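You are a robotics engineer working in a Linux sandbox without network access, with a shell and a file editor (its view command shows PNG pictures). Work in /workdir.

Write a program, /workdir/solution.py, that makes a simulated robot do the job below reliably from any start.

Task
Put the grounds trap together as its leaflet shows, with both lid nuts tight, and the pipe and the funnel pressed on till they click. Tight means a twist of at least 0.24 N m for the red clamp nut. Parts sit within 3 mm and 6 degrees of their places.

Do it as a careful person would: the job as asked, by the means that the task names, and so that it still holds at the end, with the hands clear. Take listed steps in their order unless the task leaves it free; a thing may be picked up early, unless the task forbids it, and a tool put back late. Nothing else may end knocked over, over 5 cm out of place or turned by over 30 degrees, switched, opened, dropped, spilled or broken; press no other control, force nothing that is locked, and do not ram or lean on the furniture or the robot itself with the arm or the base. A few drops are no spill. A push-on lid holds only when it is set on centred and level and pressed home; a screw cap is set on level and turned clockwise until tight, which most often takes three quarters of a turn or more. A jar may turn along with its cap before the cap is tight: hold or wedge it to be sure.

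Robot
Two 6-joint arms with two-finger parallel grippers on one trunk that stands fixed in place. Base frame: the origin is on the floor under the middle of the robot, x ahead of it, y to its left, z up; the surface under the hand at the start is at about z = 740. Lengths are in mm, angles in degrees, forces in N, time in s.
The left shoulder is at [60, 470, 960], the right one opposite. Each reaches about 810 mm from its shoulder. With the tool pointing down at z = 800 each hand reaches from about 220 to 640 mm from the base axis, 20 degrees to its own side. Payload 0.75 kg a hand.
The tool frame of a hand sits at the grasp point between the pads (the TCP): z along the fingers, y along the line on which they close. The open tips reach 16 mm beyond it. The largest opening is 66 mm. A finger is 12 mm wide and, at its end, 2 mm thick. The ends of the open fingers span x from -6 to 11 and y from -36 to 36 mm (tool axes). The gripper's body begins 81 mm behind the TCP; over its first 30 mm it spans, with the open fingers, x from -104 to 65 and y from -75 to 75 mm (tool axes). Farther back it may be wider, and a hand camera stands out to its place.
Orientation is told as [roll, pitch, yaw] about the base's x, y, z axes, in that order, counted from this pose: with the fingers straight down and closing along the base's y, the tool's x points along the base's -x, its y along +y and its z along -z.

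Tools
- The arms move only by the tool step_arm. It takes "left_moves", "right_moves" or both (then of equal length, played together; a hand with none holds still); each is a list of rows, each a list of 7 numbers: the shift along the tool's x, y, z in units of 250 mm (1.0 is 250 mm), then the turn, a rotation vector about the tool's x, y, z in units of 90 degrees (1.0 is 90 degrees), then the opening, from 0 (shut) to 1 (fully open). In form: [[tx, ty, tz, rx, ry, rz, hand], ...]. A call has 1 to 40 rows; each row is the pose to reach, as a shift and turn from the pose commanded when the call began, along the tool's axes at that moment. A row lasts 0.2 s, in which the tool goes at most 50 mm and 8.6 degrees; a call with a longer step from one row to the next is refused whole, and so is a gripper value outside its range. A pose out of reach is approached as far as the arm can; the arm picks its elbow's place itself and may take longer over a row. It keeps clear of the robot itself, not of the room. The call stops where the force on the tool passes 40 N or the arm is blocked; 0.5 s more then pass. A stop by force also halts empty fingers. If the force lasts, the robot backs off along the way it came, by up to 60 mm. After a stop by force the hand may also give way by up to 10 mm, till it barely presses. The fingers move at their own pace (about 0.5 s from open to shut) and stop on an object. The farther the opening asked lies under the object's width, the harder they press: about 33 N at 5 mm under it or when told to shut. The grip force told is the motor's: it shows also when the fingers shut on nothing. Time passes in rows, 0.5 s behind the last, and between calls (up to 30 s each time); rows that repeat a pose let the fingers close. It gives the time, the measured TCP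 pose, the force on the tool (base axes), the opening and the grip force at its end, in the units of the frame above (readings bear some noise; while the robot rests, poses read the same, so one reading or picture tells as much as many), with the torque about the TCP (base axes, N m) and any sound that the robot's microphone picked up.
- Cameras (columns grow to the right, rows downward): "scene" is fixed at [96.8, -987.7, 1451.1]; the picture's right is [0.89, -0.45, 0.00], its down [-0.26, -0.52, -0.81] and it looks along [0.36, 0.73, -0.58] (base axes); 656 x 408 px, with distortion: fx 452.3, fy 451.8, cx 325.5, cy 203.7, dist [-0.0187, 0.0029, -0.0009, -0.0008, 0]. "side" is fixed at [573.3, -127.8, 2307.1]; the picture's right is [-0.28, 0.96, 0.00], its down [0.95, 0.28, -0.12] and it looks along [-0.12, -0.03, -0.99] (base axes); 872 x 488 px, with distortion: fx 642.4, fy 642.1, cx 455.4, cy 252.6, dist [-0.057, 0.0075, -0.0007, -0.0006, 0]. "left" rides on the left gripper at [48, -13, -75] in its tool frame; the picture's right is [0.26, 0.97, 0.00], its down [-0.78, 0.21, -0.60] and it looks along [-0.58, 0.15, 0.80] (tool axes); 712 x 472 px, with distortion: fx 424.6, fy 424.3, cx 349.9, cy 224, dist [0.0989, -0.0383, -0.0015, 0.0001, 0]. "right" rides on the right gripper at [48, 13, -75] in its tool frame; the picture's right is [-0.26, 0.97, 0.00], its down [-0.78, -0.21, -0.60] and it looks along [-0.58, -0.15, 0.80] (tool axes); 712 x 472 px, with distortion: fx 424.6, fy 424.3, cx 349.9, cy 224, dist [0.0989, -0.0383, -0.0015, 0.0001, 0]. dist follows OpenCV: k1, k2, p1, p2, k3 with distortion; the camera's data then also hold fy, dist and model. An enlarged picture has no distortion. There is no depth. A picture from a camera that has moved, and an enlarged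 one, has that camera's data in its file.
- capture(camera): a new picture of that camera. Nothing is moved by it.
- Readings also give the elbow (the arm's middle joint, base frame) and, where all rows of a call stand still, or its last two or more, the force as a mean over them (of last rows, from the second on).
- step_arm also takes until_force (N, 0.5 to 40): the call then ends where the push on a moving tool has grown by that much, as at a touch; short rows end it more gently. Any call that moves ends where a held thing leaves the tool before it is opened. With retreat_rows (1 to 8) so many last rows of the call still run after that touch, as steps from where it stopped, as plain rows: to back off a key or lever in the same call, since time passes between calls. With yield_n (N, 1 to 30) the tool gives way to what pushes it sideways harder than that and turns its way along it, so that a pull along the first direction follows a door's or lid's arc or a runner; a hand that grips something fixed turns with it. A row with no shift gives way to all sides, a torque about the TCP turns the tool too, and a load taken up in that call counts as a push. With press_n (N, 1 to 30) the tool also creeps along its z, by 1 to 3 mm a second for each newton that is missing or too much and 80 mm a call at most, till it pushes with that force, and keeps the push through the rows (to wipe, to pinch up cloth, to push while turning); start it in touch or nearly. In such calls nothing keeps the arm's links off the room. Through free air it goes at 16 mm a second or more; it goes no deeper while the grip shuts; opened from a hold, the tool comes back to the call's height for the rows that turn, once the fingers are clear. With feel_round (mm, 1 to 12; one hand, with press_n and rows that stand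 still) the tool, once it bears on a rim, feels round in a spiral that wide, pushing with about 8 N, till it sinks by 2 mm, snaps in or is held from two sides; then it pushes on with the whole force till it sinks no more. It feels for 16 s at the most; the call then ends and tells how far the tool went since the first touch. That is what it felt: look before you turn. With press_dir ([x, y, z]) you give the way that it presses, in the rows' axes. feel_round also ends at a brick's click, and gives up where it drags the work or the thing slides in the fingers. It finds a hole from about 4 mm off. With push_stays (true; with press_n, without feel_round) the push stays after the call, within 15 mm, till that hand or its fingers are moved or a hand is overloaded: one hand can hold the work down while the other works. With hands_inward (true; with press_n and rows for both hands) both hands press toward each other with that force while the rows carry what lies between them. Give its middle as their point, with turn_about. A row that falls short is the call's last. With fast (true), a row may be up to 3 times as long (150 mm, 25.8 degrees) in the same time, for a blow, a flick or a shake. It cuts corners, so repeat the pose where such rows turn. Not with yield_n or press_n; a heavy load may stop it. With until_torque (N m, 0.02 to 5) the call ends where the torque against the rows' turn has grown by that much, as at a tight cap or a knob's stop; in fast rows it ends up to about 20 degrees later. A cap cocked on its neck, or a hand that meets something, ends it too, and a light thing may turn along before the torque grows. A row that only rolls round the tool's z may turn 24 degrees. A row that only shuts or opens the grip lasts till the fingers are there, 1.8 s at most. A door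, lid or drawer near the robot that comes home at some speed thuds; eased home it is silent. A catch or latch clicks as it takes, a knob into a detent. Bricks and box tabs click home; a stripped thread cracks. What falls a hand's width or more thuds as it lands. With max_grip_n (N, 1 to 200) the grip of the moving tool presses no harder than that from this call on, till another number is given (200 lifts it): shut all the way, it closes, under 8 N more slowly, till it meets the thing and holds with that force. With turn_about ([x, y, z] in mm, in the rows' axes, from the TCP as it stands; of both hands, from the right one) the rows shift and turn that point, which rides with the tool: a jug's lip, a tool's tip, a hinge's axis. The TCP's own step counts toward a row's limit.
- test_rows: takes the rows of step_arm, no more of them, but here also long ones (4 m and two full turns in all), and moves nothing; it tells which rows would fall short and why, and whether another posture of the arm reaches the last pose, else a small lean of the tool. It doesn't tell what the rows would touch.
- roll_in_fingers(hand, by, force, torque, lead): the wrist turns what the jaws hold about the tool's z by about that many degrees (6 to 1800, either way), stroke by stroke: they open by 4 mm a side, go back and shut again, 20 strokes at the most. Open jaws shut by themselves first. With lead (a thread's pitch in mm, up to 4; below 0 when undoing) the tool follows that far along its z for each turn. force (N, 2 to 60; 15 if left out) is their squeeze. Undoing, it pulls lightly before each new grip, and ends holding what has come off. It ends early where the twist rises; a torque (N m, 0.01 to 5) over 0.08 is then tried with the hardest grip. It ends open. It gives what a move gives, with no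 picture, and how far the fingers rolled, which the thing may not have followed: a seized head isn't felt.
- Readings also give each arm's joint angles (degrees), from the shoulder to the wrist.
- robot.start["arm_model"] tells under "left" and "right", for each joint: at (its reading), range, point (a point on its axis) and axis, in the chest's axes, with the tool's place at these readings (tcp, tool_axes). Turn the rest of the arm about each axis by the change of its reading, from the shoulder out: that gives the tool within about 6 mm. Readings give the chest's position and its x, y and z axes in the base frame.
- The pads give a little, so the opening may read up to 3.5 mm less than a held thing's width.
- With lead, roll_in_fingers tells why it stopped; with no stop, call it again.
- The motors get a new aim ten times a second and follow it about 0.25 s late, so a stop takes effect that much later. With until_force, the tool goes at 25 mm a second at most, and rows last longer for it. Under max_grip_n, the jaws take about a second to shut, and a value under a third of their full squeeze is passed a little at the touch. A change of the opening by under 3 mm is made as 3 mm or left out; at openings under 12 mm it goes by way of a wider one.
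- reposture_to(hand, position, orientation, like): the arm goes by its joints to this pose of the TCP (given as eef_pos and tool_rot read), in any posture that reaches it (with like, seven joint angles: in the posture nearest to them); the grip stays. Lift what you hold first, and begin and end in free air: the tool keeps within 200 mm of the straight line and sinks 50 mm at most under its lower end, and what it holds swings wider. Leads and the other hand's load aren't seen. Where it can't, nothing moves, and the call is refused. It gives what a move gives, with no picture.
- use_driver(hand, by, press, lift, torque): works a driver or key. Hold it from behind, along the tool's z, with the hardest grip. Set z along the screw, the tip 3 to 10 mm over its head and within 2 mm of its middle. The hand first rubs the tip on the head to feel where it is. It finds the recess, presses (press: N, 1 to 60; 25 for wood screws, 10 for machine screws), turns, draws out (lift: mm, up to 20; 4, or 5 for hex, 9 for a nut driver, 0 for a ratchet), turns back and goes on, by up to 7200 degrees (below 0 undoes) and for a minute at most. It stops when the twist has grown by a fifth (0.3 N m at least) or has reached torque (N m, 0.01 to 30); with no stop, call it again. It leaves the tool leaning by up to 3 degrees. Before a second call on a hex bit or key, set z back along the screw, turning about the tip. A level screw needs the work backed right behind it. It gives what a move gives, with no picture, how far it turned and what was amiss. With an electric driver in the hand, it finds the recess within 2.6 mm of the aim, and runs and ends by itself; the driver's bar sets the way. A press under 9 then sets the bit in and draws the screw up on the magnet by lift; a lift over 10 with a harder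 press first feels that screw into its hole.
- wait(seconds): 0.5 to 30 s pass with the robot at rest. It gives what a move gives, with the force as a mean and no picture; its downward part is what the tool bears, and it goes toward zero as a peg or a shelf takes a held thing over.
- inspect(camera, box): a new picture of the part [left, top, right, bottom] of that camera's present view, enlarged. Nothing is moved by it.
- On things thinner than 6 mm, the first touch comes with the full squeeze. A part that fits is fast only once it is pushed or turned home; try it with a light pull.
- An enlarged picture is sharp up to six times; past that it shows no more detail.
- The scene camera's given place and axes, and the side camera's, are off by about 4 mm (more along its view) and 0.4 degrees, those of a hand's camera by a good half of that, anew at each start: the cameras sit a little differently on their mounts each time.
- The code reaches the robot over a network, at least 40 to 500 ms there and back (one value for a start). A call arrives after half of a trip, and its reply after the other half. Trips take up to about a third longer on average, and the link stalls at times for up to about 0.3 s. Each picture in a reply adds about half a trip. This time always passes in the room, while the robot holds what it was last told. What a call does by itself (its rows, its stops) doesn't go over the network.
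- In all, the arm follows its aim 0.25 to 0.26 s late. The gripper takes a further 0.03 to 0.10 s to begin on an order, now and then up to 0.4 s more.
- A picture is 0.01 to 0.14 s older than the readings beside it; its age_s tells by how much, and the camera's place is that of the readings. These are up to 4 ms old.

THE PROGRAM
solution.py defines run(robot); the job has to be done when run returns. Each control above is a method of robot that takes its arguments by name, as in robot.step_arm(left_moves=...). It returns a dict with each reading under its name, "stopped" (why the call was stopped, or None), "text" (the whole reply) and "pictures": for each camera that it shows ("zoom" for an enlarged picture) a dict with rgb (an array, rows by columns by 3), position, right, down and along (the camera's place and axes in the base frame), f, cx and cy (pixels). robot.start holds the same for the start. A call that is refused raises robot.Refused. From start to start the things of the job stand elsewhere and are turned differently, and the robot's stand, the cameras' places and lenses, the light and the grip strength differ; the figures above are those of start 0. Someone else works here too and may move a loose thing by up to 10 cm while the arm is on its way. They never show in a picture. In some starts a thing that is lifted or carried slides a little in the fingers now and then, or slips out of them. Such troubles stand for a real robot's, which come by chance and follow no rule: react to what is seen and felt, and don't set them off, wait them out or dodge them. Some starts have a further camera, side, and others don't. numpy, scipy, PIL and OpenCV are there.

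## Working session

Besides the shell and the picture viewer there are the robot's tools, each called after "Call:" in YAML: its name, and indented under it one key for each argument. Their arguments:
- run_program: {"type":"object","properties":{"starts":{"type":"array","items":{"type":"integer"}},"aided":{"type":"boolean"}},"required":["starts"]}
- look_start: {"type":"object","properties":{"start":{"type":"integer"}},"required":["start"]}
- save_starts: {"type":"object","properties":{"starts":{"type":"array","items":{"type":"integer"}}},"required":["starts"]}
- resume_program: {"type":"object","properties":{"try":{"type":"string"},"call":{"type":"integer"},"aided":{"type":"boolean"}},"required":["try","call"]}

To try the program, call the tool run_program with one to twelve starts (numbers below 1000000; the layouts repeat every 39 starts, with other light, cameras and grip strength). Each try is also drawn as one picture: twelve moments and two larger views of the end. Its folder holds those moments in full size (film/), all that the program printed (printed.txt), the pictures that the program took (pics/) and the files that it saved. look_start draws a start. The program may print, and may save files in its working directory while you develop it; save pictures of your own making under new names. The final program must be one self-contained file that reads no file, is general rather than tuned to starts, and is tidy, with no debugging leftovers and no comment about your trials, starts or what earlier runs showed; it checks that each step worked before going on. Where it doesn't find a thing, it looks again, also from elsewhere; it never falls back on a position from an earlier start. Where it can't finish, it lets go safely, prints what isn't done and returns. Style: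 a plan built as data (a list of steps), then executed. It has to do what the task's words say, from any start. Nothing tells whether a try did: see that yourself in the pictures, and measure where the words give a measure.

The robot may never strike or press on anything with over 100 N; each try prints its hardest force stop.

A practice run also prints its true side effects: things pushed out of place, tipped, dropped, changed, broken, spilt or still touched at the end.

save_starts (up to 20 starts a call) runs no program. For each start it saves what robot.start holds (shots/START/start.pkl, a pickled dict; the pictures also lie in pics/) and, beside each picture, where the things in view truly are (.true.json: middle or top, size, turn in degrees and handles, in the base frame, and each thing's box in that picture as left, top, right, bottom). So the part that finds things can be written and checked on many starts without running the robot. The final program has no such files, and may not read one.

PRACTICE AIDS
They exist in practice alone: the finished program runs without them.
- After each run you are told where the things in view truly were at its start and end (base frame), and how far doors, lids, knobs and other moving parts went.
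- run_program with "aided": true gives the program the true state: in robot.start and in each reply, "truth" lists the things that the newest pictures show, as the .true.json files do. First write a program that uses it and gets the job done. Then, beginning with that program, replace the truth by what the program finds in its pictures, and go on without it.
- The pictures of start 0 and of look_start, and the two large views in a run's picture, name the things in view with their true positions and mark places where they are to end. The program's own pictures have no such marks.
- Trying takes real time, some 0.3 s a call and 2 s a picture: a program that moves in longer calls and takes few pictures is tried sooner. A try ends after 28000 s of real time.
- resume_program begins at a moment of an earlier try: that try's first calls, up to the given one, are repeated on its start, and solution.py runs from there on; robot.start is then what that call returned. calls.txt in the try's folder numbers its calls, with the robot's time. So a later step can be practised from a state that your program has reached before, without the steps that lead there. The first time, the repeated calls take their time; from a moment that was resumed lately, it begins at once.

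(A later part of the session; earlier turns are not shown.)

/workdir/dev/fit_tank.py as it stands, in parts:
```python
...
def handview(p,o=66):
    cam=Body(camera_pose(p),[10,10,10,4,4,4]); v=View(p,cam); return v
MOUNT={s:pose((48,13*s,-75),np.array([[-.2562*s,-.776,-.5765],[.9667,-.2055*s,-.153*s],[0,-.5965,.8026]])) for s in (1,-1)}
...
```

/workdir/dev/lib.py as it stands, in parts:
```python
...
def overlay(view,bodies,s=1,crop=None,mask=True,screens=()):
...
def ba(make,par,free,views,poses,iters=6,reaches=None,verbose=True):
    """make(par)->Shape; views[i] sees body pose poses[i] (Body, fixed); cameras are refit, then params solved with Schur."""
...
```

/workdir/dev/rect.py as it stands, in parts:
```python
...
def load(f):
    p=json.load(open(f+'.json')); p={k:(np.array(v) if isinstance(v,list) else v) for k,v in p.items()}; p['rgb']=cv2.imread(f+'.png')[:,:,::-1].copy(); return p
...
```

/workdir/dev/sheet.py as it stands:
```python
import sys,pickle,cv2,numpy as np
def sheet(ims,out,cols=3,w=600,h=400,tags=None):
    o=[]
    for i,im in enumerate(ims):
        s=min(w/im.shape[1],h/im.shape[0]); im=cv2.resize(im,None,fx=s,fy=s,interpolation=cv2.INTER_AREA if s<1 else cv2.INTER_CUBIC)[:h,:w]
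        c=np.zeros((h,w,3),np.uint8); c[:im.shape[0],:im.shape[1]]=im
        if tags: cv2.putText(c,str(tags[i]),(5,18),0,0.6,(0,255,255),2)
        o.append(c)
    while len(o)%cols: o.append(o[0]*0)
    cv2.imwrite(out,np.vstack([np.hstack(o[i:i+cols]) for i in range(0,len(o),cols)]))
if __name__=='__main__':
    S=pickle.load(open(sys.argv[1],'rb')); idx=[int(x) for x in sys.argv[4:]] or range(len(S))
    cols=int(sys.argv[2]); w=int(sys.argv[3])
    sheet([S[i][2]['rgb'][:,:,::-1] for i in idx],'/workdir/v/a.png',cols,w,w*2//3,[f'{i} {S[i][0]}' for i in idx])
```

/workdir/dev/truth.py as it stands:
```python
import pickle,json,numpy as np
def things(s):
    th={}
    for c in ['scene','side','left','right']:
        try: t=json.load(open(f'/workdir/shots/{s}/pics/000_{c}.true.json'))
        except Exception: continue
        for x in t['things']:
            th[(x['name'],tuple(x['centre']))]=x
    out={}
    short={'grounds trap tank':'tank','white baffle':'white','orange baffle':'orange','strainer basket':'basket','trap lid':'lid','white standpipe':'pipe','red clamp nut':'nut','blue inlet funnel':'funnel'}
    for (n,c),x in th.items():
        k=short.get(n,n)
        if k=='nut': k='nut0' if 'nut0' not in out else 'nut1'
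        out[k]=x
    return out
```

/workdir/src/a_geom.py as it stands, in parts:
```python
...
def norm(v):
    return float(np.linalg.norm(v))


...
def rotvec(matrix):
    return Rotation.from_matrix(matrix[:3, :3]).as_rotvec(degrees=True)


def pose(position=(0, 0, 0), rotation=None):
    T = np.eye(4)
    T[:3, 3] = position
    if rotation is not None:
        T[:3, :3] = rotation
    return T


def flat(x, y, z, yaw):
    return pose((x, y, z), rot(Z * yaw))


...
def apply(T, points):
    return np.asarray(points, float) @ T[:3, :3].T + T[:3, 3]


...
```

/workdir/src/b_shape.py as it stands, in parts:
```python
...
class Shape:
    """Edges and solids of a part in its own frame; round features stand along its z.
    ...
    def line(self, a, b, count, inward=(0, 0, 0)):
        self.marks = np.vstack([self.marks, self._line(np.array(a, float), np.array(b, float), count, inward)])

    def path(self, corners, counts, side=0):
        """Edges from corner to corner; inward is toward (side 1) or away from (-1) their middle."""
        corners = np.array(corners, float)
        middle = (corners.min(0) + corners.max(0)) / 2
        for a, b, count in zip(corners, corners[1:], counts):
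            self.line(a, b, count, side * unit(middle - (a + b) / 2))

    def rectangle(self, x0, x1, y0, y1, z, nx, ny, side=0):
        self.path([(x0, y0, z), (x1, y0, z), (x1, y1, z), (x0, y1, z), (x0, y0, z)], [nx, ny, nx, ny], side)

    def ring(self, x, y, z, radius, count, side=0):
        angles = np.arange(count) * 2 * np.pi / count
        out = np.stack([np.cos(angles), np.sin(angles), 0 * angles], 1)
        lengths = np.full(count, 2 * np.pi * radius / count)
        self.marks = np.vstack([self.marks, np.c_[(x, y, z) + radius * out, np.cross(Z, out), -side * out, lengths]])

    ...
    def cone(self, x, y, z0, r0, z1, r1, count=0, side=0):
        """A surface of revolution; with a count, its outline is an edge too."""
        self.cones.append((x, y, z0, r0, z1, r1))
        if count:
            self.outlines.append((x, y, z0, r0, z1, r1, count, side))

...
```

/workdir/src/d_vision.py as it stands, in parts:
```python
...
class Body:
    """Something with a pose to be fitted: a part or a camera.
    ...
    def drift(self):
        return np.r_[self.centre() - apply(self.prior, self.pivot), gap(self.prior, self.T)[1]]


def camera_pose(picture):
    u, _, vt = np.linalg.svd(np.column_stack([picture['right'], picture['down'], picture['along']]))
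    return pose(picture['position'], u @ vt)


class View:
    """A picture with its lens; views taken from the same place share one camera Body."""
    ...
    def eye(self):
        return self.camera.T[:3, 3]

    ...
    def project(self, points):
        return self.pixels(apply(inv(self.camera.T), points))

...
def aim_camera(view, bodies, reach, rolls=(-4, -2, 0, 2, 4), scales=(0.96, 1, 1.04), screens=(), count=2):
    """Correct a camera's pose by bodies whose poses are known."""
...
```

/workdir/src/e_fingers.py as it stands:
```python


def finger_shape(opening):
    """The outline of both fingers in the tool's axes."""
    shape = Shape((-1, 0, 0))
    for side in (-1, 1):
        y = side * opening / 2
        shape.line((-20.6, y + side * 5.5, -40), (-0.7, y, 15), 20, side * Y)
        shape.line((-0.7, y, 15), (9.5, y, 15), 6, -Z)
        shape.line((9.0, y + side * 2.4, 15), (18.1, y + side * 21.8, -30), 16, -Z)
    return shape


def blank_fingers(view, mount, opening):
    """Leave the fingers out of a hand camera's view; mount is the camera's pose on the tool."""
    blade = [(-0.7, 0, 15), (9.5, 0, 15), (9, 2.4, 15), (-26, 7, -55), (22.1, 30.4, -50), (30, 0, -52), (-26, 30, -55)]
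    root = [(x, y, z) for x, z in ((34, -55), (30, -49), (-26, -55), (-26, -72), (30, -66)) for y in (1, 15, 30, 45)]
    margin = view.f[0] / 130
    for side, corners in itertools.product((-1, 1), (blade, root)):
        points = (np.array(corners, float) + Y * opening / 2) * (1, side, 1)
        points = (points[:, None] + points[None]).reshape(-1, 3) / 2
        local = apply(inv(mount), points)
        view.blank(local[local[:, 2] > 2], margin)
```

```bash
cd /workdir/dev && cat > fit_parts.py <<'E'
from lib import *
from fit_tank import handview,MOUNT
np.set_printoptions(precision=1,suppress=True,linewidth=170)
def lid(p):
    s=Shape((-1,0,0)); L,W,t,e,lw=p['L'],p['W'],p['t'],p['le'],p['lw']
    s.box((-L,L),(-W,W),(0,t)); s.box((-e,e),(-lw,lw),(0,t))
    for z in (0,t):
        for a in (-1,1):
            s.line((-L,a*W,z),(L,a*W,z),30,-a*Y); s.line((a*e,-lw,z),(a*e,lw,z),5,-a*X)
            for b in (-1,1):
                s.line((a*L,b*lw,z),(a*L,b*W,z),9,-a*X); s.line((a*L,b*lw,z),(a*e,b*lw,z),5,-b*Y)
            s.ring(a*p['sx'],0,z,p['hr'],10,-1)
    h0,h1,hw,hz,hb,leg=p['h0'],p['h1'],p['hw'],p['hz'],p['hb'],p['leg']
    s.box((h0,h1),(-hw,hw),(hb,hz)); s.rectangle(h0,h1,-hw,hw,hz,12,3); s.rectangle(h0+leg,h1-leg,-hw,hw,hb,8,0)
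    for x0,x1 in ((h0,h0+leg),(h1-leg,h1)):
        s.box((x0,x1),(-hw,hw),(0,hz))
        for x in (x0,x1):
            for y in (-hw,hw): s.line((x,y,t),(x,y,hb),3)
    s.ring(p['px'],0,p['pz'],p['pr'],16,-1); s.ring(p['px'],0,p['pz'],p['pi'],14,1); s.cone(p['px'],0,t,p['pR'],p['pz']-1,p['pR'],4)
    return s
LID=dict(L=140,W=86,t=4,le=171,lw=15.5,sx=156,hr=5.5,h0=-40,h1=40,hw=6,hz=36,hb=26,leg=10,px=-85,pz=22,pr=12,pi=9,pR=12.5)
def basket(p):
    s=Shape((0,-1,0)); A,B,H,t=p['A'],p['B'],p['H'],p['t']
    s.rectangle(-A,A,-B,B,H,14,20,1); s.rectangle(-A+t,A-t,-B+t,B-t,H,14,20); s.rectangle(-A,A,-B,B,0,10,14,1)
    s.box((-A,A),(-B,B),(0,3))
    for a in (-1,1):
        s.box((a*A,a*(A-t)),(-B,B),(0,H)); s.box((-A,A),(a*B,a*(B-t)),(0,H))
        for b in (-1,1): s.line((a*A,b*B,0),(a*A,b*B,H),8)
        for z in (p['hz'],p['hb']): s.line((-A+t,a*p['hw'],z),(A-t,a*p['hw'],z),12)
    s.box((-A,A),(-p['hw'],p['hw']),(p['hb'],p['hz']))
    return s
BASKET=dict(A=52,B=77,H=80,t=2.5,hw=6,hz=78,hb=64)
def baffle(p):
    s=Shape(p.get('tone',(0,0,0))); t,B,H,T,b,top,low=p['t'],p['B'],p['H'],p['T'],p['b'],p['top'],p['low']
    s.box((-t,t),(-B,B),(0,H)); s.box((-T,T),(-b,b),(low,top))
    for a in (-1,1):
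        s.path([(a*t,-b,H),(a*t,-B,H),(a*t,-B,0),(a*t,B,0),(a*t,B,H),(a*t,b,H)],[7,14,20,14,7])
        s.path([(a*T,-b,low),(a*T,-b,top),(a*T,b,top),(a*T,b,low),(a*T,-b,low)],[4,9,4,9]); s.line((-T,a*b,top),(T,a*b,top),3)
    return s
BAFFLE=dict(t=2,B=81,H=97,T=6.3,b=30,top=119,low=97)
def hv(run,i):
    tag,c,p=pickle.load(open(f'../runs/{run}/shots.pkl','rb'))[i]; v=handview(p)
    if 'dist' in p: blank_fingers(v,MOUNT[1 if c=='right' else -1],66)
    return v
if __name__=='__main__':
    ims=[]
    for make,par,T,V,free in [(lid,LID,flat(443,-515,740,-163),[hv('005_start0',i) for i in (7,8,9,1,4)]+[hv('008_start0',1)],'L t lw sx hr h0 h1 hw hb leg px pz pr pi pR le'),
        (basket,BASKET,flat(596,265,740,-49),[hv('005_start0',i) for i in (13,14,15)]+[hv('006_start0',4)],'A H t hw hz hb'),
        (baffle,BAFFLE,flat(520,153,752,-90),[hv('005_start0',i) for i in (13,14,0,20)]+[hv('006_start0',i) for i in (4,5)],'t H T b low top')]:
        b=Body(T,None,make(par))
        for v in V: aim_camera(v,[b],45)
        par=ba(make,par,free.split(),V,[T]*len(V),10,[5,4,3,2.5,2,2,1.5,1.5,1.2,1.2]); b=Body(T,None,make(par))
        print([(v.camera.drift(),round(v.camera.match,2)) for v in V])
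        ims+=[overlay(V[i],[b]) for i in (1,2,len(V)-1)]
    sheet(ims,'../v/a.png',3,660,438)
E
python3 fit_parts.py
```

```text
Traceback (most recent call last):
  File "/workdir/dev/fit_parts.py", line 50, in <module>
    b=Body(T,None,make(par))
                  ~~~~^^^^^
  File "/workdir/dev/fit_parts.py", line 14, in lid
    s.box((h0,h1),(-hw,hw),(hb,hz)); s.rectangle(h0,h1,-hw,hw,hz,12,3); s.rectangle(h0+leg,h1-leg,-hw,hw,hb,8,0)
                                                                        ~~~~~~~~~~~^^^^^^^^^^^^^^^^^^^^^^^^^^^^^
  File "/workdir/src/b_shape.py", line 36, in rectangle
    self.path([(x0, y0, z), (x1, y0, z), (x1, y1, z), (x0, y1, z), (x0, y0, z)], [nx, ny, nx, ny], side)
    ~~~~~~~~~^^^^^^^^^^^^^^^^^^^^^^^^^^^^^^^^^^^^^^^^^^^^^^^^^^^^^^^^^^^^^^^^^^^^^^^^^^^^^^^^^^^^^^^^^^^
  File "/workdir/src/b_shape.py", line 33, in path
    self.line(a, b, count, side * unit(middle - (a + b) / 2))
    ~~~~~~~~~^^^^^^^^^^^^^^^^^^^^^^^^^^^^^^^^^^^^^^^^^^^^^^^^
  File "/workdir/src/b_shape.py", line 26, in line
    self.marks = np.vstack([self.marks, self._line(np.array(a, float), np.array(b, float), count, inward)])
                                        ~~~~~~~~~~^^^^^^^^^^^^^^^^^^^^^^^^^^^^^^^^^^^^^^^^^^^^^^^^^^^^^^^
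  File "/workdir/src/b_shape.py", line 22, in _line
    rest = np.r_[unit(b - a), inward, norm(b - a) / count]
                                      ~~~~~~~~~~~~^~~~~~~
ZeroDivisionError: float division by zero
```

View /workdir/v/a.png

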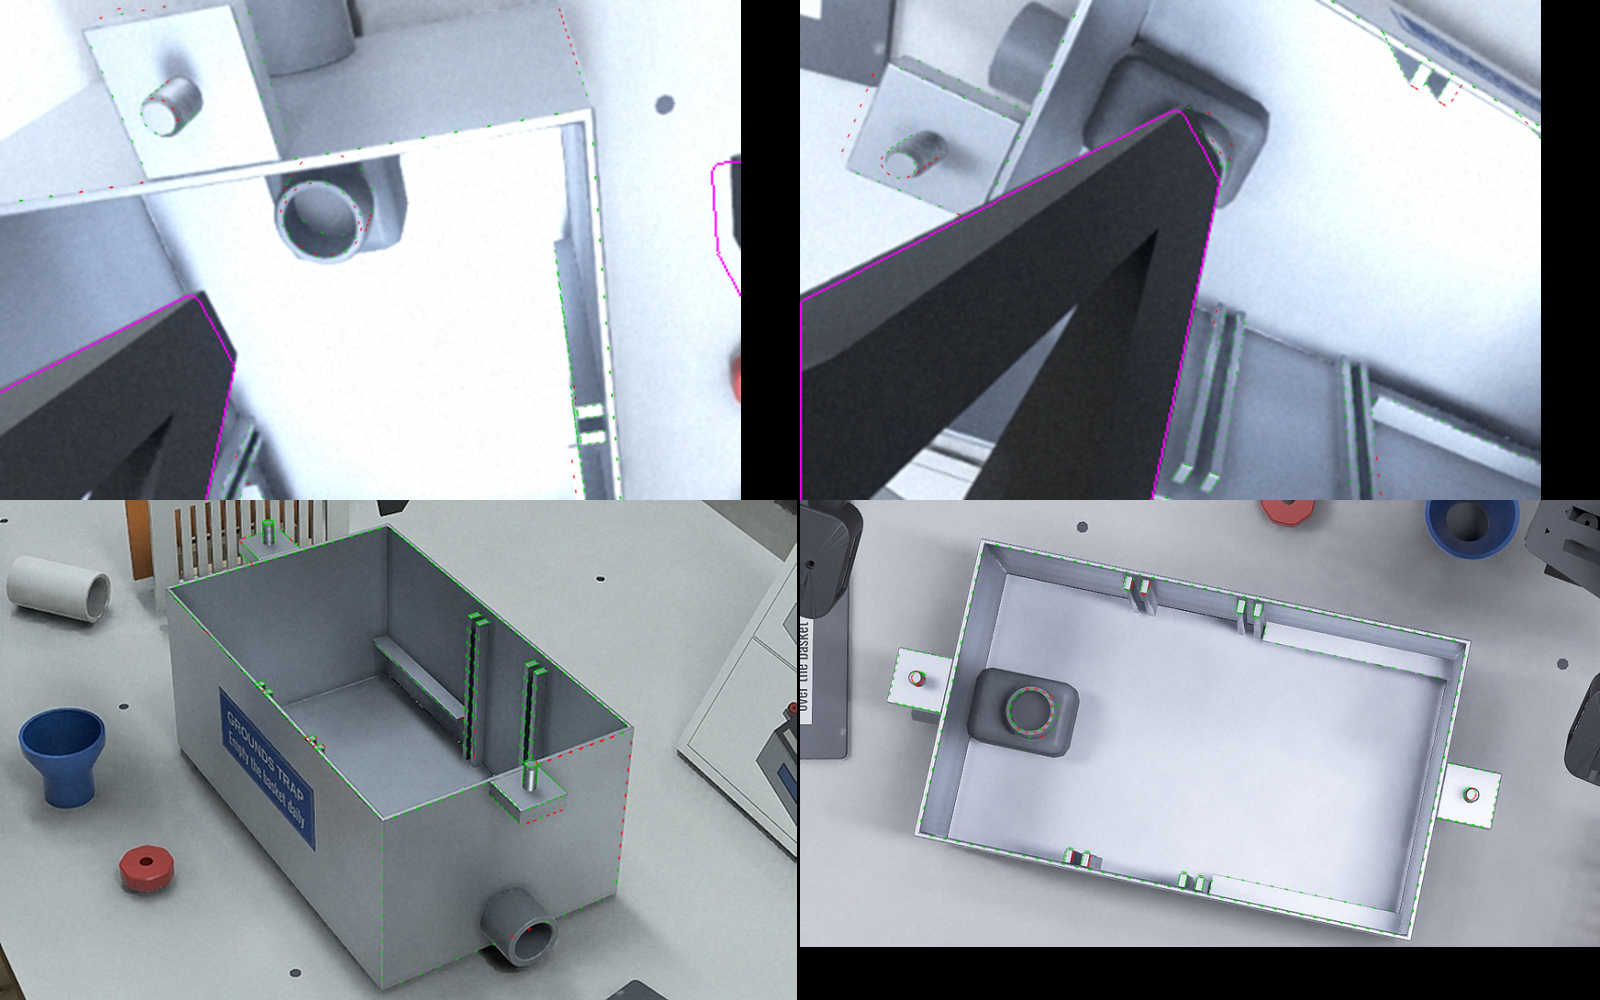

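```bash
cd /workdir/dev && sed -i 's/-hw,hw,hb,8,0)/-hw,hw,hb,8,1)/' fit_parts.py && rm ../v/a.png && python3 fit_parts.py
```

```text
L=143.37(0.28) t=1.15(0.16) lw=18.52(0.08) sx=157.36(0.42) hr=3.40(0.21) h0=-34.27(0.29) h1=40.32(0.47) hw=5.55(0.06) hb=23.67(0.20) leg=7.23(0.26) px=-84.20(0.26) pz=21.13(0.20) pr=11.75(0.10) pi=8.49(0.12) pR=12.77(0.15) le=173.81(0.34)
[(array([-6.6,  1.4, -5.7, -2.7, -2.1, -0.1]), np.float64(0.85)), (array([ 0.3,  2.7, -4.7, -2.2, -1.2,  0.6]), np.float64(0.83)), (array([-10.4,   9.3,   5.8,  -4.5,  -0.7,  -1.4]), np.float64(0.67)), (array([-3.3, -8.6, 13.8,  0.3, -1.5, -1.5]), np.float64(0.77)), (array([-16.6,  -4.6,  26.8,   1.6,  -2.4,   0.4]), np.float64(0.57)), (array([-1. , -7.8,  7.2,  0.2, -1.7, -0.2]), np.float64(0.81))]
A=52.27(0.08) H=79.86(0.41) t=3.06(0.06) hw=6.14(0.06) hz=78.89(0.45) hb=63.39(0.46)
[(array([ 4.8, 10.8,  6.4, -2.7,  2.4, -6.3]), np.float64(0.88)), (array([ 2.6,  3.3, -0.2, -2.9, -0.2, -4.4]), np.float64(0.82)), (array([ 6.1, 11.3,  6.5, -3.1,  2.8, -5.4]), np.float64(0.77)), (array([ 3.3,  6.1,  3.8,  1.2,  2.8, -3.8]), np.float64(0.77))]
t=1.92(0.05) H=93.09(0.68) T=6.46(0.07) b=29.99(0.18) low=94.94(0.73) top=109.77(0.75)
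[(array([  6.8,  -0.1, -15.4,  -0.5,   1.6,  -6.2]), np.float64(0.79)), (array([ 4. , -3.5,  3.3, -0.5,  0.1, -4.6]), np.float64(0.83)), (array([ 6.4,  6.9, -5.7, -2.3, -1.2, -1.2]), np.float64(0.69)), (array([-0.3, -1. ,  0.2,  2. ,  3.8, -3.2]), np.float64(0.78)), (array([ 1.1,  0.2, -6.9,  3.1,  2.3, -3.8]), np.float64(0.81)), (array([-1.7, -0.2, -4.5,  3.1,  2.5, -3.8]), np.float64(0.84))]
```

View /workdir/v/a.png

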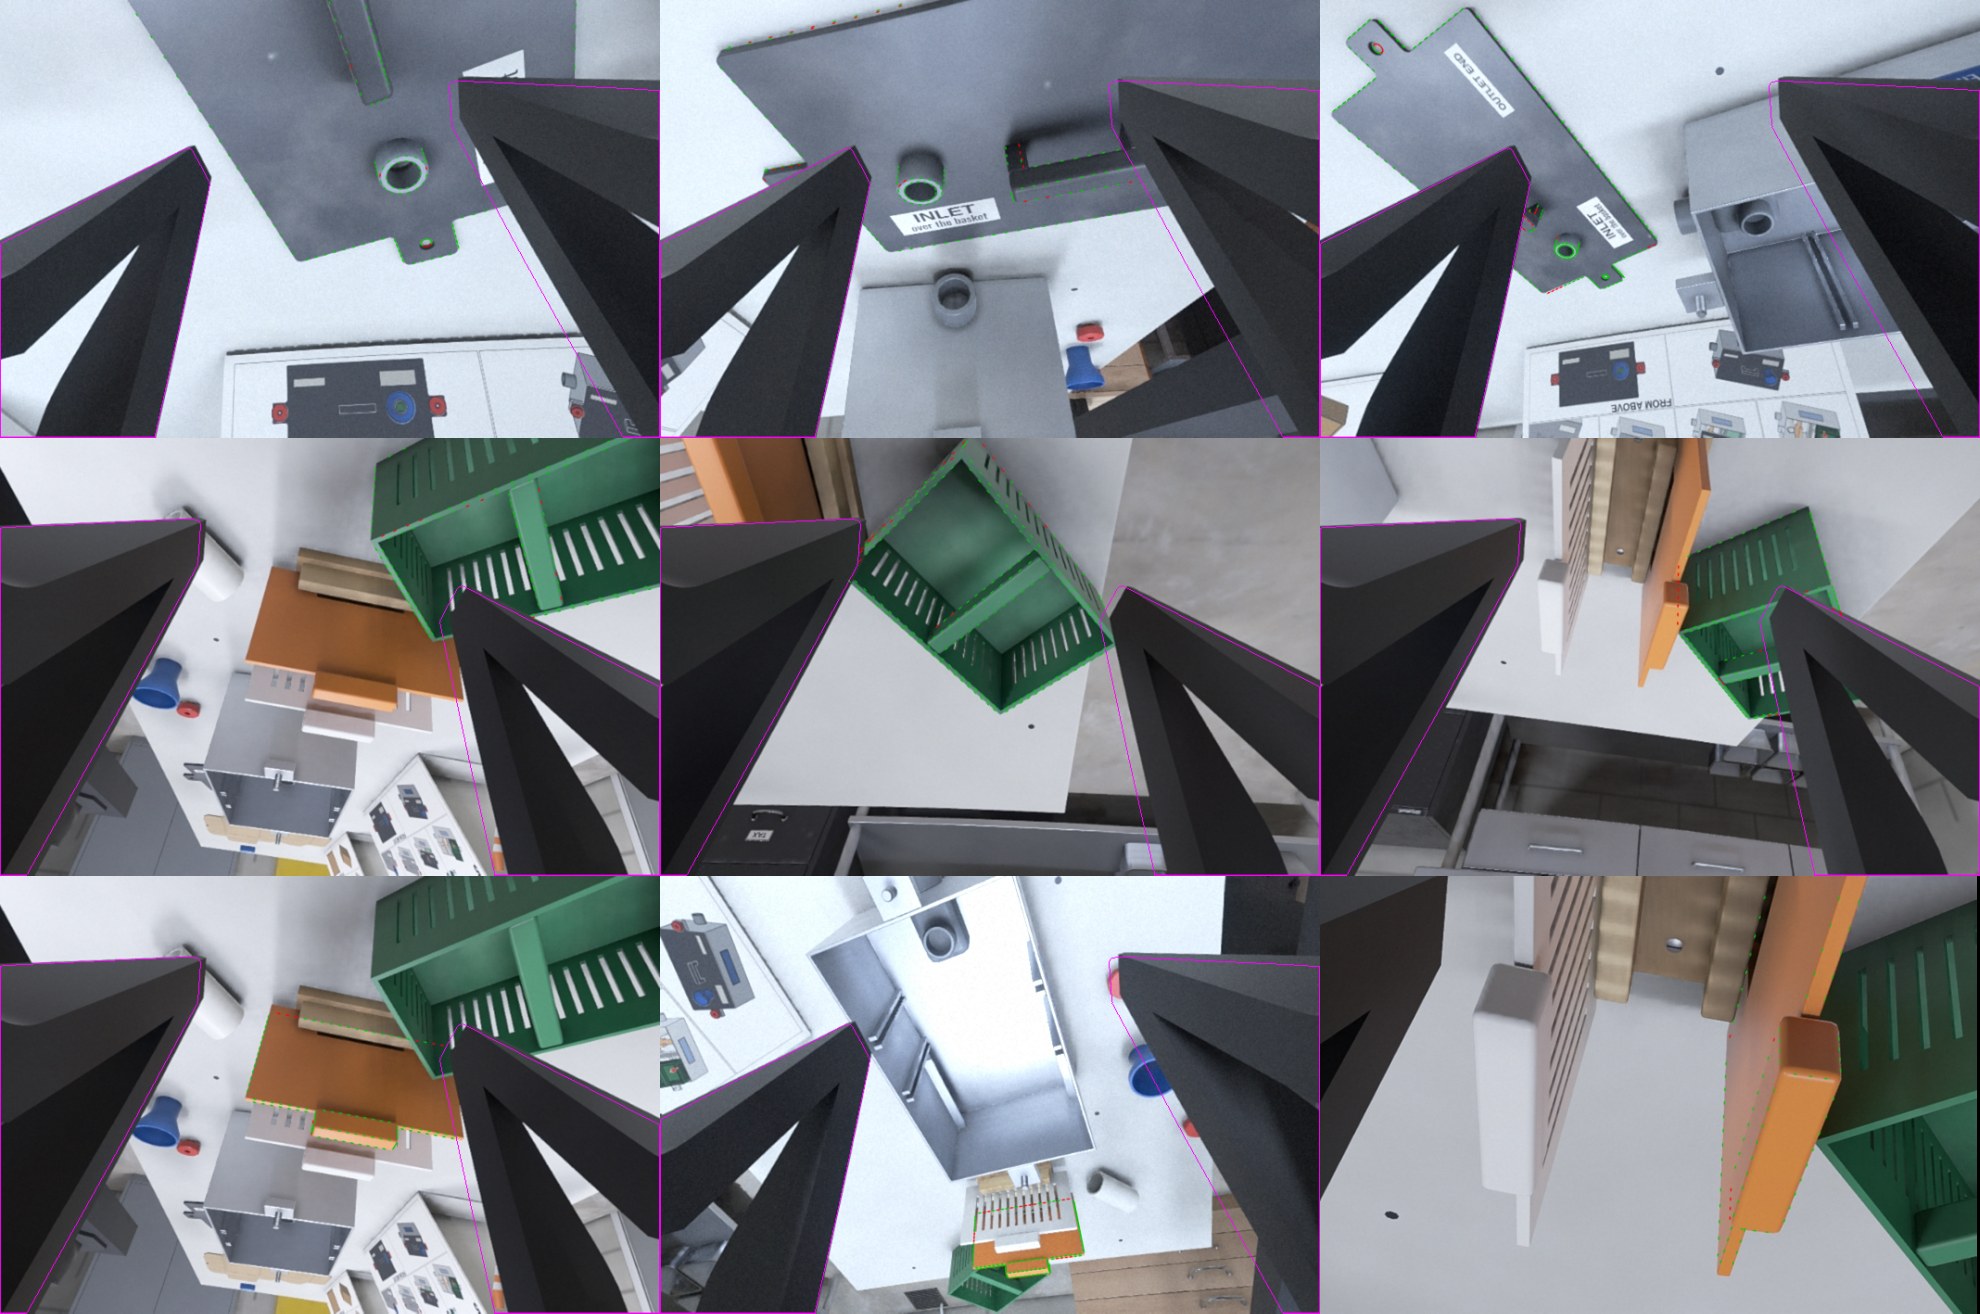

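```bash
cd /workdir
cd src && cat > f_kin.py <<'E'


# ----------------------------------------------------------------------------------------------
# Kinematics: waist, shoulder, elbow, forearm roll, wrist pitch, wrist roll
# ----------------------------------------------------------------------------------------------

class Linkage:
    """One arm's geometry; the left arm's mirrored joints are counted like the right arm's."""

    JOINTS = [0, 1, 3, 4, 5, 6]

    def __init__(self, model, chest):
        points = np.array(model['point'], float)
        side = np.sign(model['axis'][0][2])
        self.signs = np.array([side, 1, 1, side, 1, side])
        self.low, self.high = np.sort(np.array(model['range'])[self.JOINTS] * self.signs[:, None], 1).T
        self.shoulder = points[1] + np.round(chest, -1)
        upper = points[3] - points[1]
        self.upper, self.fore = norm(upper), norm(points[5] - points[3])
        self.hand = norm(np.array(model['tcp']) - points[5])
        at = self.angles(model['at'])
        ahead = upper @ rot(Z * at[0])[:, 0]
        self.crook = np.degrees(np.arctan2(ahead, upper[2])) - at[1]

    def angles(self, readings):
        return np.array(readings, float)[self.JOINTS] * self.signs

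    def chain(self, q):
        """Each joint's axis and a point on it, and the tool's pose."""
        waist = rot(Z * q[0])
        elbow = self.shoulder + self.upper * (waist @ rot(Y * (q[1] + self.crook)))[:, 2]
        forearm = waist @ rot(Y * (q[1] + q[2])) @ rot(Z * q[3])
        wrist = elbow + self.fore * forearm[:, 2]
        tool = forearm @ rot(Y * q[4]) @ rot(Z * q[5])
        axes = np.array([Z, waist[:, 1], waist[:, 1], forearm[:, 2], forearm[:, 1], tool[:, 2]])
        points = np.array([self.shoulder, self.shoulder, elbow, wrist, wrist, wrist])
        return axes, points, pose(wrist + self.hand * tool[:, 2], tool)

    def forward(self, q):
        return self.chain(q)[2]

    def inverse(self, T):
        """Joint angles (elbow up, wrist bent down) of one pose or many, and the reach to spare."""
        R = T[..., :3, :3]
        wrist = T[..., :3, 3] - self.hand * R[..., 2] - self.shoulder
        out, span = np.hypot(wrist[..., 0], wrist[..., 1]), np.linalg.norm(wrist, axis=-1)
        waist = np.arctan2(wrist[..., 1], wrist[..., 0])
        bend = np.arccos(np.clip((span ** 2 - self.upper ** 2 - self.fore ** 2) / (2 * self.upper * self.fore), -1, 1))
        upper = np.arctan2(out, wrist[..., 2]) - np.arctan2(self.fore * np.sin(bend), self.upper + self.fore * np.cos(bend))
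        c, s, cf, sf = np.cos(waist), np.sin(waist), np.cos(upper + bend), np.sin(upper + bend)
        forearm = np.stack([np.stack([c * cf, s * cf, -sf], -1), np.stack([-s, c, 0 * c], -1),
                            np.stack([c * sf, s * sf, cf], -1)], -2)
        M = forearm @ R
        crook = np.radians(self.crook)
        q = np.stack([waist, upper - crook, bend + crook, np.arctan2(M[..., 1, 2], M[..., 0, 2]),
                      np.arccos(np.clip(M[..., 2, 2], -1, 1)), np.arctan2(M[..., 2, 1], -M[..., 2, 0])], -1)
        return np.degrees(q), self.upper + self.fore - span
E
cd .. && cat > dev/mk.sh <<'E'
#!/bin/bash
# usage: mk.sh extra.py [module letters]  -> solution.py
cd /workdir; cat src/*.py > solution.py; for f in "$@"; do cat $f >> solution.py; done; python3 -c "import ast;ast.parse(open('solution.py').read())"
E
chmod +x dev/mk.sh; cat > /tmp/exp.py <<'E'

import pickle
def tool_of(r,h): return pose(r[h+'_eef_pos'],Rotation.from_euler('xyz',r[h+'_tool_rot'],degrees=True).as_matrix()@DOWN)
class A:
    def __init__(s,robot,h):
        s.robot,s.h,s.last=robot,h,robot.start; s.k=Linkage(robot.start['arm_model'][h],robot.start['chest position'])
        s.cmd=tool_of(robot.start,h); s.log=[]
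    def play(s,poses):
        for i in range(0,len(poses),40):
            ch=poses[i:i+40]; rows=[]
            for T in ch:
                D=inv(s.cmd)@T; rows.append([float(x) for x in [*(D[:3,3]/250),*(rotvec(D)/90),1]])
            s.last=s.robot.step_arm(**{s.h+'_moves':rows}); s.cmd=ch[-1]
        s.note()
    def note(s): s.log.append((s.last['time'],s.k.inverse(s.cmd)[0],s.k.inverse(tool_of(s.last,s.h))[0],s.k.angles(s.last[s.h+'_joint angles']),s.last[s.h+'_force'],s.last[s.h+'_torque']))
    def goq(s,q,hold=0):
        q0=s.k.inverse(s.cmd)[0]; n=int(max(np.abs(q-q0).max()/5,np.abs(q-q0).sum()/7,np.abs(q-q0)[:3].sum()/3))+1
        s.play([s.k.forward(q0+(q-q0)*(i+1)/n) for i in range(n)]+[s.k.forward(q)]*hold)
def run(robot):
    th={t['name']:t for t in robot.start['truth']} if isinstance(robot.start['truth'],list) else None
    out={'start':{k:v for k,v in robot.start.items()},'hand':[],'zoom':[]}
    arms={h:A(robot,h) for h in ('left','right')}
    for h,sg in (('left',-1),('right',1)): arms[h].goq(np.array([-sg*20,-30,90,0,110,0]))
    for cam in ('scene','side'):
        if cam not in robot.start['pictures']: continue
        v=View(robot.start['pictures'][cam],Body(camera_pose(robot.start['pictures'][cam])))
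        for n,size in (('grounds trap tank',400),('trap lid',400),('orange baffle',260),('blue inlet funnel',200),('white standpipe',200)):
            if n not in th: continue
            c=np.array(th[n]['centre']); uv=v.project(c); r=size/2*v.f[0]/norm(c-v.eye())
            box=[max(0,uv[0]-r),max(0,uv[1]-r*.62),min(v.width,uv[0]+r),min(v.height,uv[1]+r*.62)]
            if box[2]-box[0]>10 and box[3]-box[1]>10: out['zoom'].append((n,cam,robot.inspect(camera=cam,box=[int(b) for b in box])['pictures']['zoom']))
    tank=np.array(th['grounds trap tank']['centre']); rng=np.random.default_rng(1)
    for h,sg in (('left',-1),('right',1)):
        a=arms[h]; got=0; mount=inv(tool_of(robot.start,h))@camera_pose(robot.start['pictures'][h]); poses=[]
        while len(poses)<12:
            T=pose((rng.uniform(200,560),tank[1]+rng.uniform(-350,350),rng.uniform(990,1150)),rot(np.r_[rng.normal(0,15,2),0])@rot(Z*rng.uniform(-180,180))@DOWN)
            q,sp=a.k.inverse(T); c=apply(inv(T@mount),tank)
            if sp>15 and (q>a.k.low+12).all() and (q<a.k.high-12).all() and q[4]>25 and abs(q[3])<60 and c[2]>0 and abs(c[0]/c[2])<.3 and -.4<c[1]/c[2]<.15: poses.append(q)
        for q in sorted(poses,key=lambda q:q[5]):
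            a.goq(q,2); r=robot.capture(camera=h); out['hand'].append((h,a.log[-1],tool_of(a.last,h),r['pictures'][h],{k:v for k,v in r.items() if k!='pictures'}))
        q=np.array([sg*45,20,75,0,85,30.]); a.goq(q,3); a.log=[]
        for d in [.2]*8+[-.2]*16: q=q+d; a.goq(q)
        for i in range(3): a.last=robot.wait(seconds=3); a.note()
        for d in (2,-1,3,-4): q=q+d; a.goq(q); a.goq(q)
        out['log'+h]=a.log[:]
        a.goq(np.array([-sg*20,-30,90,0,110,0]))
    pickle.dump(out,open('cal.pkl','wb'))
E
dev/mk.sh /tmp/exp.py; cd dev; python3 - <<'E'
from lib import *
from scipy.spatial.transform import Rotation
for s in (0,7,16):
    d=pickle.load(open(f'../shots/{s}/start.pkl','rb'))
    for h in ('left','right'):
        k=Linkage(d['arm_model'][h],d['chest position']); q=k.angles(d[h+'_joint angles']); T=k.forward(q)
        print(k.upper,k.fore,k.hand,k.crook,(T[:3,3]-d[h+'_eef_pos']).round(1),(k.inverse(T)[0]-q).round(3).max())
E
```

```text
305.81729839889704 300.0619602682086 199.8233219621774 11.222255727427566 [-0.3 -0.2 -0.6] -0.0
305.8715743576052 299.9836162192862 199.70833733222057 11.22078429589475 [ 0.  -0.3  0.1] 0.0
305.83474295769605 300.0672924528763 199.72415978043315 11.219183365860449 [-0.  -0.1  0.6] -0.0
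305.8161048735007 300.0046832967779 199.71394543196024 11.2286873523974 [ 0.  -0.   0.6] 0.0
305.8769850773346 300.07469070216496 199.71346975104106 11.220046750803286 [-0.2 -0.  -0. ] 0.0
305.81388130691516 300.0128997226619 199.81744168115054 11.225526788476856 [-0.1 -0.1 -0.3] 0.0
```

Call:
run_program:
  starts: [0,9,22]
  aided: true

```text
start 0: the program ran to its end; ended at 288 s after 140 calls; force stops 0; side effects: none; picture: runs/009_start0/film.png
truly, at the start (base frame, mm): grounds trap tank middle [491.0, -190.0, 813.0], turned -86.0 degrees; white baffle middle [520.0, 97.0, 811.0], turned -90.0 degrees; orange baffle middle [520.0, 153.0, 811.0], turned -90.0 degrees; strainer basket middle [596.0, 265.0, 780.0], turned -49.0 degrees; trap lid middle [443.0, -515.0, 758.0], turned -163.0 degrees; white standpipe middle [379.0, 152.0, 759.0], turned 41.0 degrees; red clamp nut middle [329.0, -180.0, 748.0], turned -131.0 degrees; red clamp nut middle [255.0, 53.0, 748.0], turned 153.0 degrees; blue inlet funnel middle [313.0, -72.0, 765.0], turned -119.0 degrees
truly, at the end (base frame, mm): grounds trap tank middle [491.0, -190.0, 813.0], turned -86.0 degrees; white baffle middle [520.0, 97.0, 811.0], turned -90.0 degrees; orange baffle middle [520.0, 153.0, 811.0], turned -90.0 degrees; strainer basket middle [596.0, 265.0, 780.0], turned -49.0 degrees; trap lid middle [443.0, -515.0, 758.0], turned -163.0 degrees; white standpipe middle [379.0, 152.0, 759.0], turned 41.0 degrees; red clamp nut middle [329.0, -180.0, 748.0], turned -131.0 degrees; red clamp nut middle [255.0, 53.0, 748.0], turned 153.0 degrees; blue inlet funnel middle [313.0, -72.0, 765.0], turned -119.0 degrees

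start 9: the program ran to its end; ended at 270 s after 139 calls; force stops 0; side effects: none; picture: runs/009_start9/film.png
truly, at the start (base frame, mm): grounds trap tank middle [456.0, 85.0, 813.0], turned 82.0 degrees; white baffle middle [470.0, 297.0, 811.0], turned -90.0 degrees; orange baffle middle [470.0, 353.0, 811.0], turned -90.0 degrees; strainer basket middle [343.0, 469.0, 780.0], turned 130.0 degrees; trap lid middle [381.0, -326.0, 758.0], turned 86.0 degrees; white standpipe middle [336.0, 333.0, 759.0], turned 157.0 degrees; red clamp nut middle [285.0, 101.0, 748.0], turned 2.0 degrees; red clamp nut middle [307.0, -56.0, 748.0], turned -138.0 degrees; blue inlet funnel middle [260.0, 222.0, 765.0], turned 15.0 degrees; trap leaflet middle [746.0, -148.0, 873.0], turned -90.0 degrees
truly, at the end (base frame, mm): grounds trap tank middle [456.0, 85.0, 813.0], turned 82.0 degrees; white baffle middle [470.0, 297.0, 811.0], turned -90.0 degrees; orange baffle middle [470.0, 353.0, 811.0], turned -90.0 degrees; strainer basket middle [343.0, 469.0, 780.0], turned 130.0 degrees; trap lid middle [381.0, -326.0, 758.0], turned 86.0 degrees; white standpipe middle [336.0, 333.0, 759.0], turned 157.0 degrees; red clamp nut middle [285.0, 101.0, 748.0], turned 2.0 degrees; red clamp nut middle [307.0, -56.0, 748.0], turned -138.0 degrees; blue inlet funnel middle [260.0, 222.0, 765.0], turned 15.0 degrees

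start 22: the program ran to its end; ended at 323 s after 139 calls; force stops 0; side effects: none; picture: runs/009_start22/film.png
truly, at the start (base frame, mm): grounds trap tank middle [465.0, -112.0, 813.0], turned -81.0 degrees; white baffle middle [470.0, 147.0, 811.0], turned -90.0 degrees; orange baffle middle [470.0, 203.0, 811.0], turned -90.0 degrees; strainer basket middle [476.0, 280.0, 780.0], turned 90.0 degrees; trap lid middle [386.0, -441.0, 758.0], turned 10.0 degrees; white standpipe middle [235.0, 18.0, 759.0], turned -124.0 degrees; red clamp nut middle [289.0, -155.0, 748.0], turned -52.0 degrees; red clamp nut middle [254.0, -55.0, 748.0], turned -158.0 degrees; blue inlet funnel middle [302.0, 156.0, 765.0], turned -72.0 degrees
truly, at the end (base frame, mm): grounds trap tank middle [465.0, -112.0, 813.0], turned -81.0 degrees; white baffle middle [470.0, 147.0, 811.0], turned -90.0 degrees; orange baffle middle [470.0, 203.0, 811.0], turned -90.0 degrees; strainer basket middle [476.0, 280.0, 780.0], turned 90.0 degrees; trap lid middle [386.0, -441.0, 758.0], turned 10.0 degrees; white standpipe middle [235.0, 18.0, 759.0], turned -124.0 degrees; red clamp nut middle [289.0, -155.0, 748.0], turned -52.0 degrees; red clamp nut middle [254.0, -55.0, 748.0], turned -158.0 degrees; blue inlet funnel middle [302.0, 156.0, 765.0], turned -72.0 degrees
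```

```bash
cd /workdir/dev; python3 - <<'E'
from lib import *
np.set_printoptions(precision=2,suppress=True,linewidth=190,formatter={'float':lambda x:'%5.2f'%x})
d=pickle.load(open('../runs/009_start9/cal.pkl','rb'))
print(d['start']['truth'][:1], list(d['hand'][0][4])[:6])
L=d['logright']
for i,(t,qc,qm,qr,F,T) in enumerate(L):
    if i%2 or i>23: print('%5.1f'%t,'%5.1f'%(qc[1]-20),qm-qc,np.array(F))
for s in (0,22):
  d=pickle.load(open(f'../runs/009_start{s}/cal.pkl','rb'))
  for h in ('left','right'):
    L=d['log'+h]; print(s,h,*[L[i][2]-L[i][1] for i in (7,23,26)])
E
```

```text
[{'name': 'grounds trap tank', 'centre': [456.0, 85.0, 813.0], 'size': [342.0, 170.0, 146.0], 'yaw': 82.0, 'tilt': 0, 'foot_top_z': [740.0, 886.0]}] ['stopped', 'text', 'taken', 'truth']
220.1   0.4 [-0.32  0.77 -0.01  0.24 -0.47  0.02] [ 2.80  2.20  0.90]
221.9   0.8 [-0.20  0.38 -0.32  0.04 -0.28 -0.09] [ 1.80  1.60  0.30]
223.7   1.2 [-0.03 -0.03 -0.34 -0.10 -0.28  0.04] [ 0.40  0.70  0.70]
225.5   1.6 [-0.11 -0.51 -0.18  0.04 -0.30 -0.10] [ 0.80  0.50 -0.10]
227.3   1.2 [ 0.06  0.02  0.15  0.45  0.27  0.07] [-0.60 -0.50  0.20]
229.2   0.8 [ 0.02  0.40  0.23  0.57  0.24 -0.13] [-0.90  0.60 -0.70]
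231.1   0.4 [ 0.20  0.76  0.37  0.32  0.26  0.11] [-0.90 -0.20 -1.10]
232.9  -0.0 [ 0.23  1.10  0.42  0.24  0.08  0.19] [ 1.20  0.50 -0.50]
234.7  -0.4 [ 0.17  1.30  0.48  0.35  0.14  0.08] [ 1.90  2.00 -1.20]
236.5  -0.8 [ 0.09  1.31  0.40  0.38  0.35 -0.07] [ 0.20  0.20 -0.90]
238.3  -1.2 [ 0.13  1.43  0.22  0.29  0.51  0.01] [ 0.40 -0.10 -1.00]
240.1  -1.6 [ 0.13  1.49  0.05  0.26  0.58  0.04] [-0.50  0.90 -1.20]
243.8  -1.6 [ 0.04  1.25  0.04  0.29  0.47  0.04] [ 1.50  1.50 -0.30]
247.5  -1.6 [ 0.03  1.10  0.04  0.28  0.39  0.02] [ 0.90  2.20 -0.50]
251.2  -1.6 [-0.01  1.12 -0.19  0.24  0.51 -0.01] [ 0.80  1.10 -0.50]
252.5   0.4 [-0.26 -0.78 -0.80  0.08  0.21 -0.20] [-0.40  0.20  0.80]
253.4   0.4 [-0.24 -0.70 -0.72  0.10  0.28 -0.18] [ 0.60  0.60  0.20]
254.3  -0.6 [ 0.13  0.26  0.39  0.39  0.57  0.24] [-1.00 -1.10 -0.80]
255.2  -0.6 [ 0.11  0.37  0.09  0.25  0.73  0.24] [-0.50 -0.80  0.00]
256.6   2.4 [-0.37 -0.63 -0.80  0.02 -0.08 -0.26] [-0.20  0.40  1.30]
257.6   2.4 [-0.38 -0.64 -0.57  0.05 -0.08 -0.28] [-0.70  0.40  0.40]
259.3  -1.6 [-0.06  1.51  0.17  0.48  0.42  0.03] [ 1.10  1.50 -1.40]
260.2  -1.6 [-0.12  1.26  0.27  0.47  0.13 -0.04] [ 1.20  1.60  0.40]
0 left [-0.07 -1.21  0.16 -0.23 -0.60 -0.02] [ 0.32  1.22  0.35 -0.17  0.43  0.47] [ 0.23  0.89  0.11 -0.15  0.20  0.36]
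0 right [-0.05  0.11 -0.53 -0.60 -0.07 -0.20] [ 0.38  2.02  0.32 -0.46  0.39  0.49] [ 0.35  1.79 -0.24 -0.53  0.43  0.54]
22 left [ 0.08 -0.43 -0.07 -0.28 -0.28  0.21] [ 0.23  1.43  0.30 -0.20  0.40  0.29] [ 0.22  1.08 -0.05 -0.28  0.35  0.37]
22 right [-0.17 -0.68 -0.08 -0.15 -0.12 -0.44] [ 0.13  1.66  0.32  0.12  0.32  0.26] [ 0.04  1.29  0.14  0.18  0.15  0.25]
```

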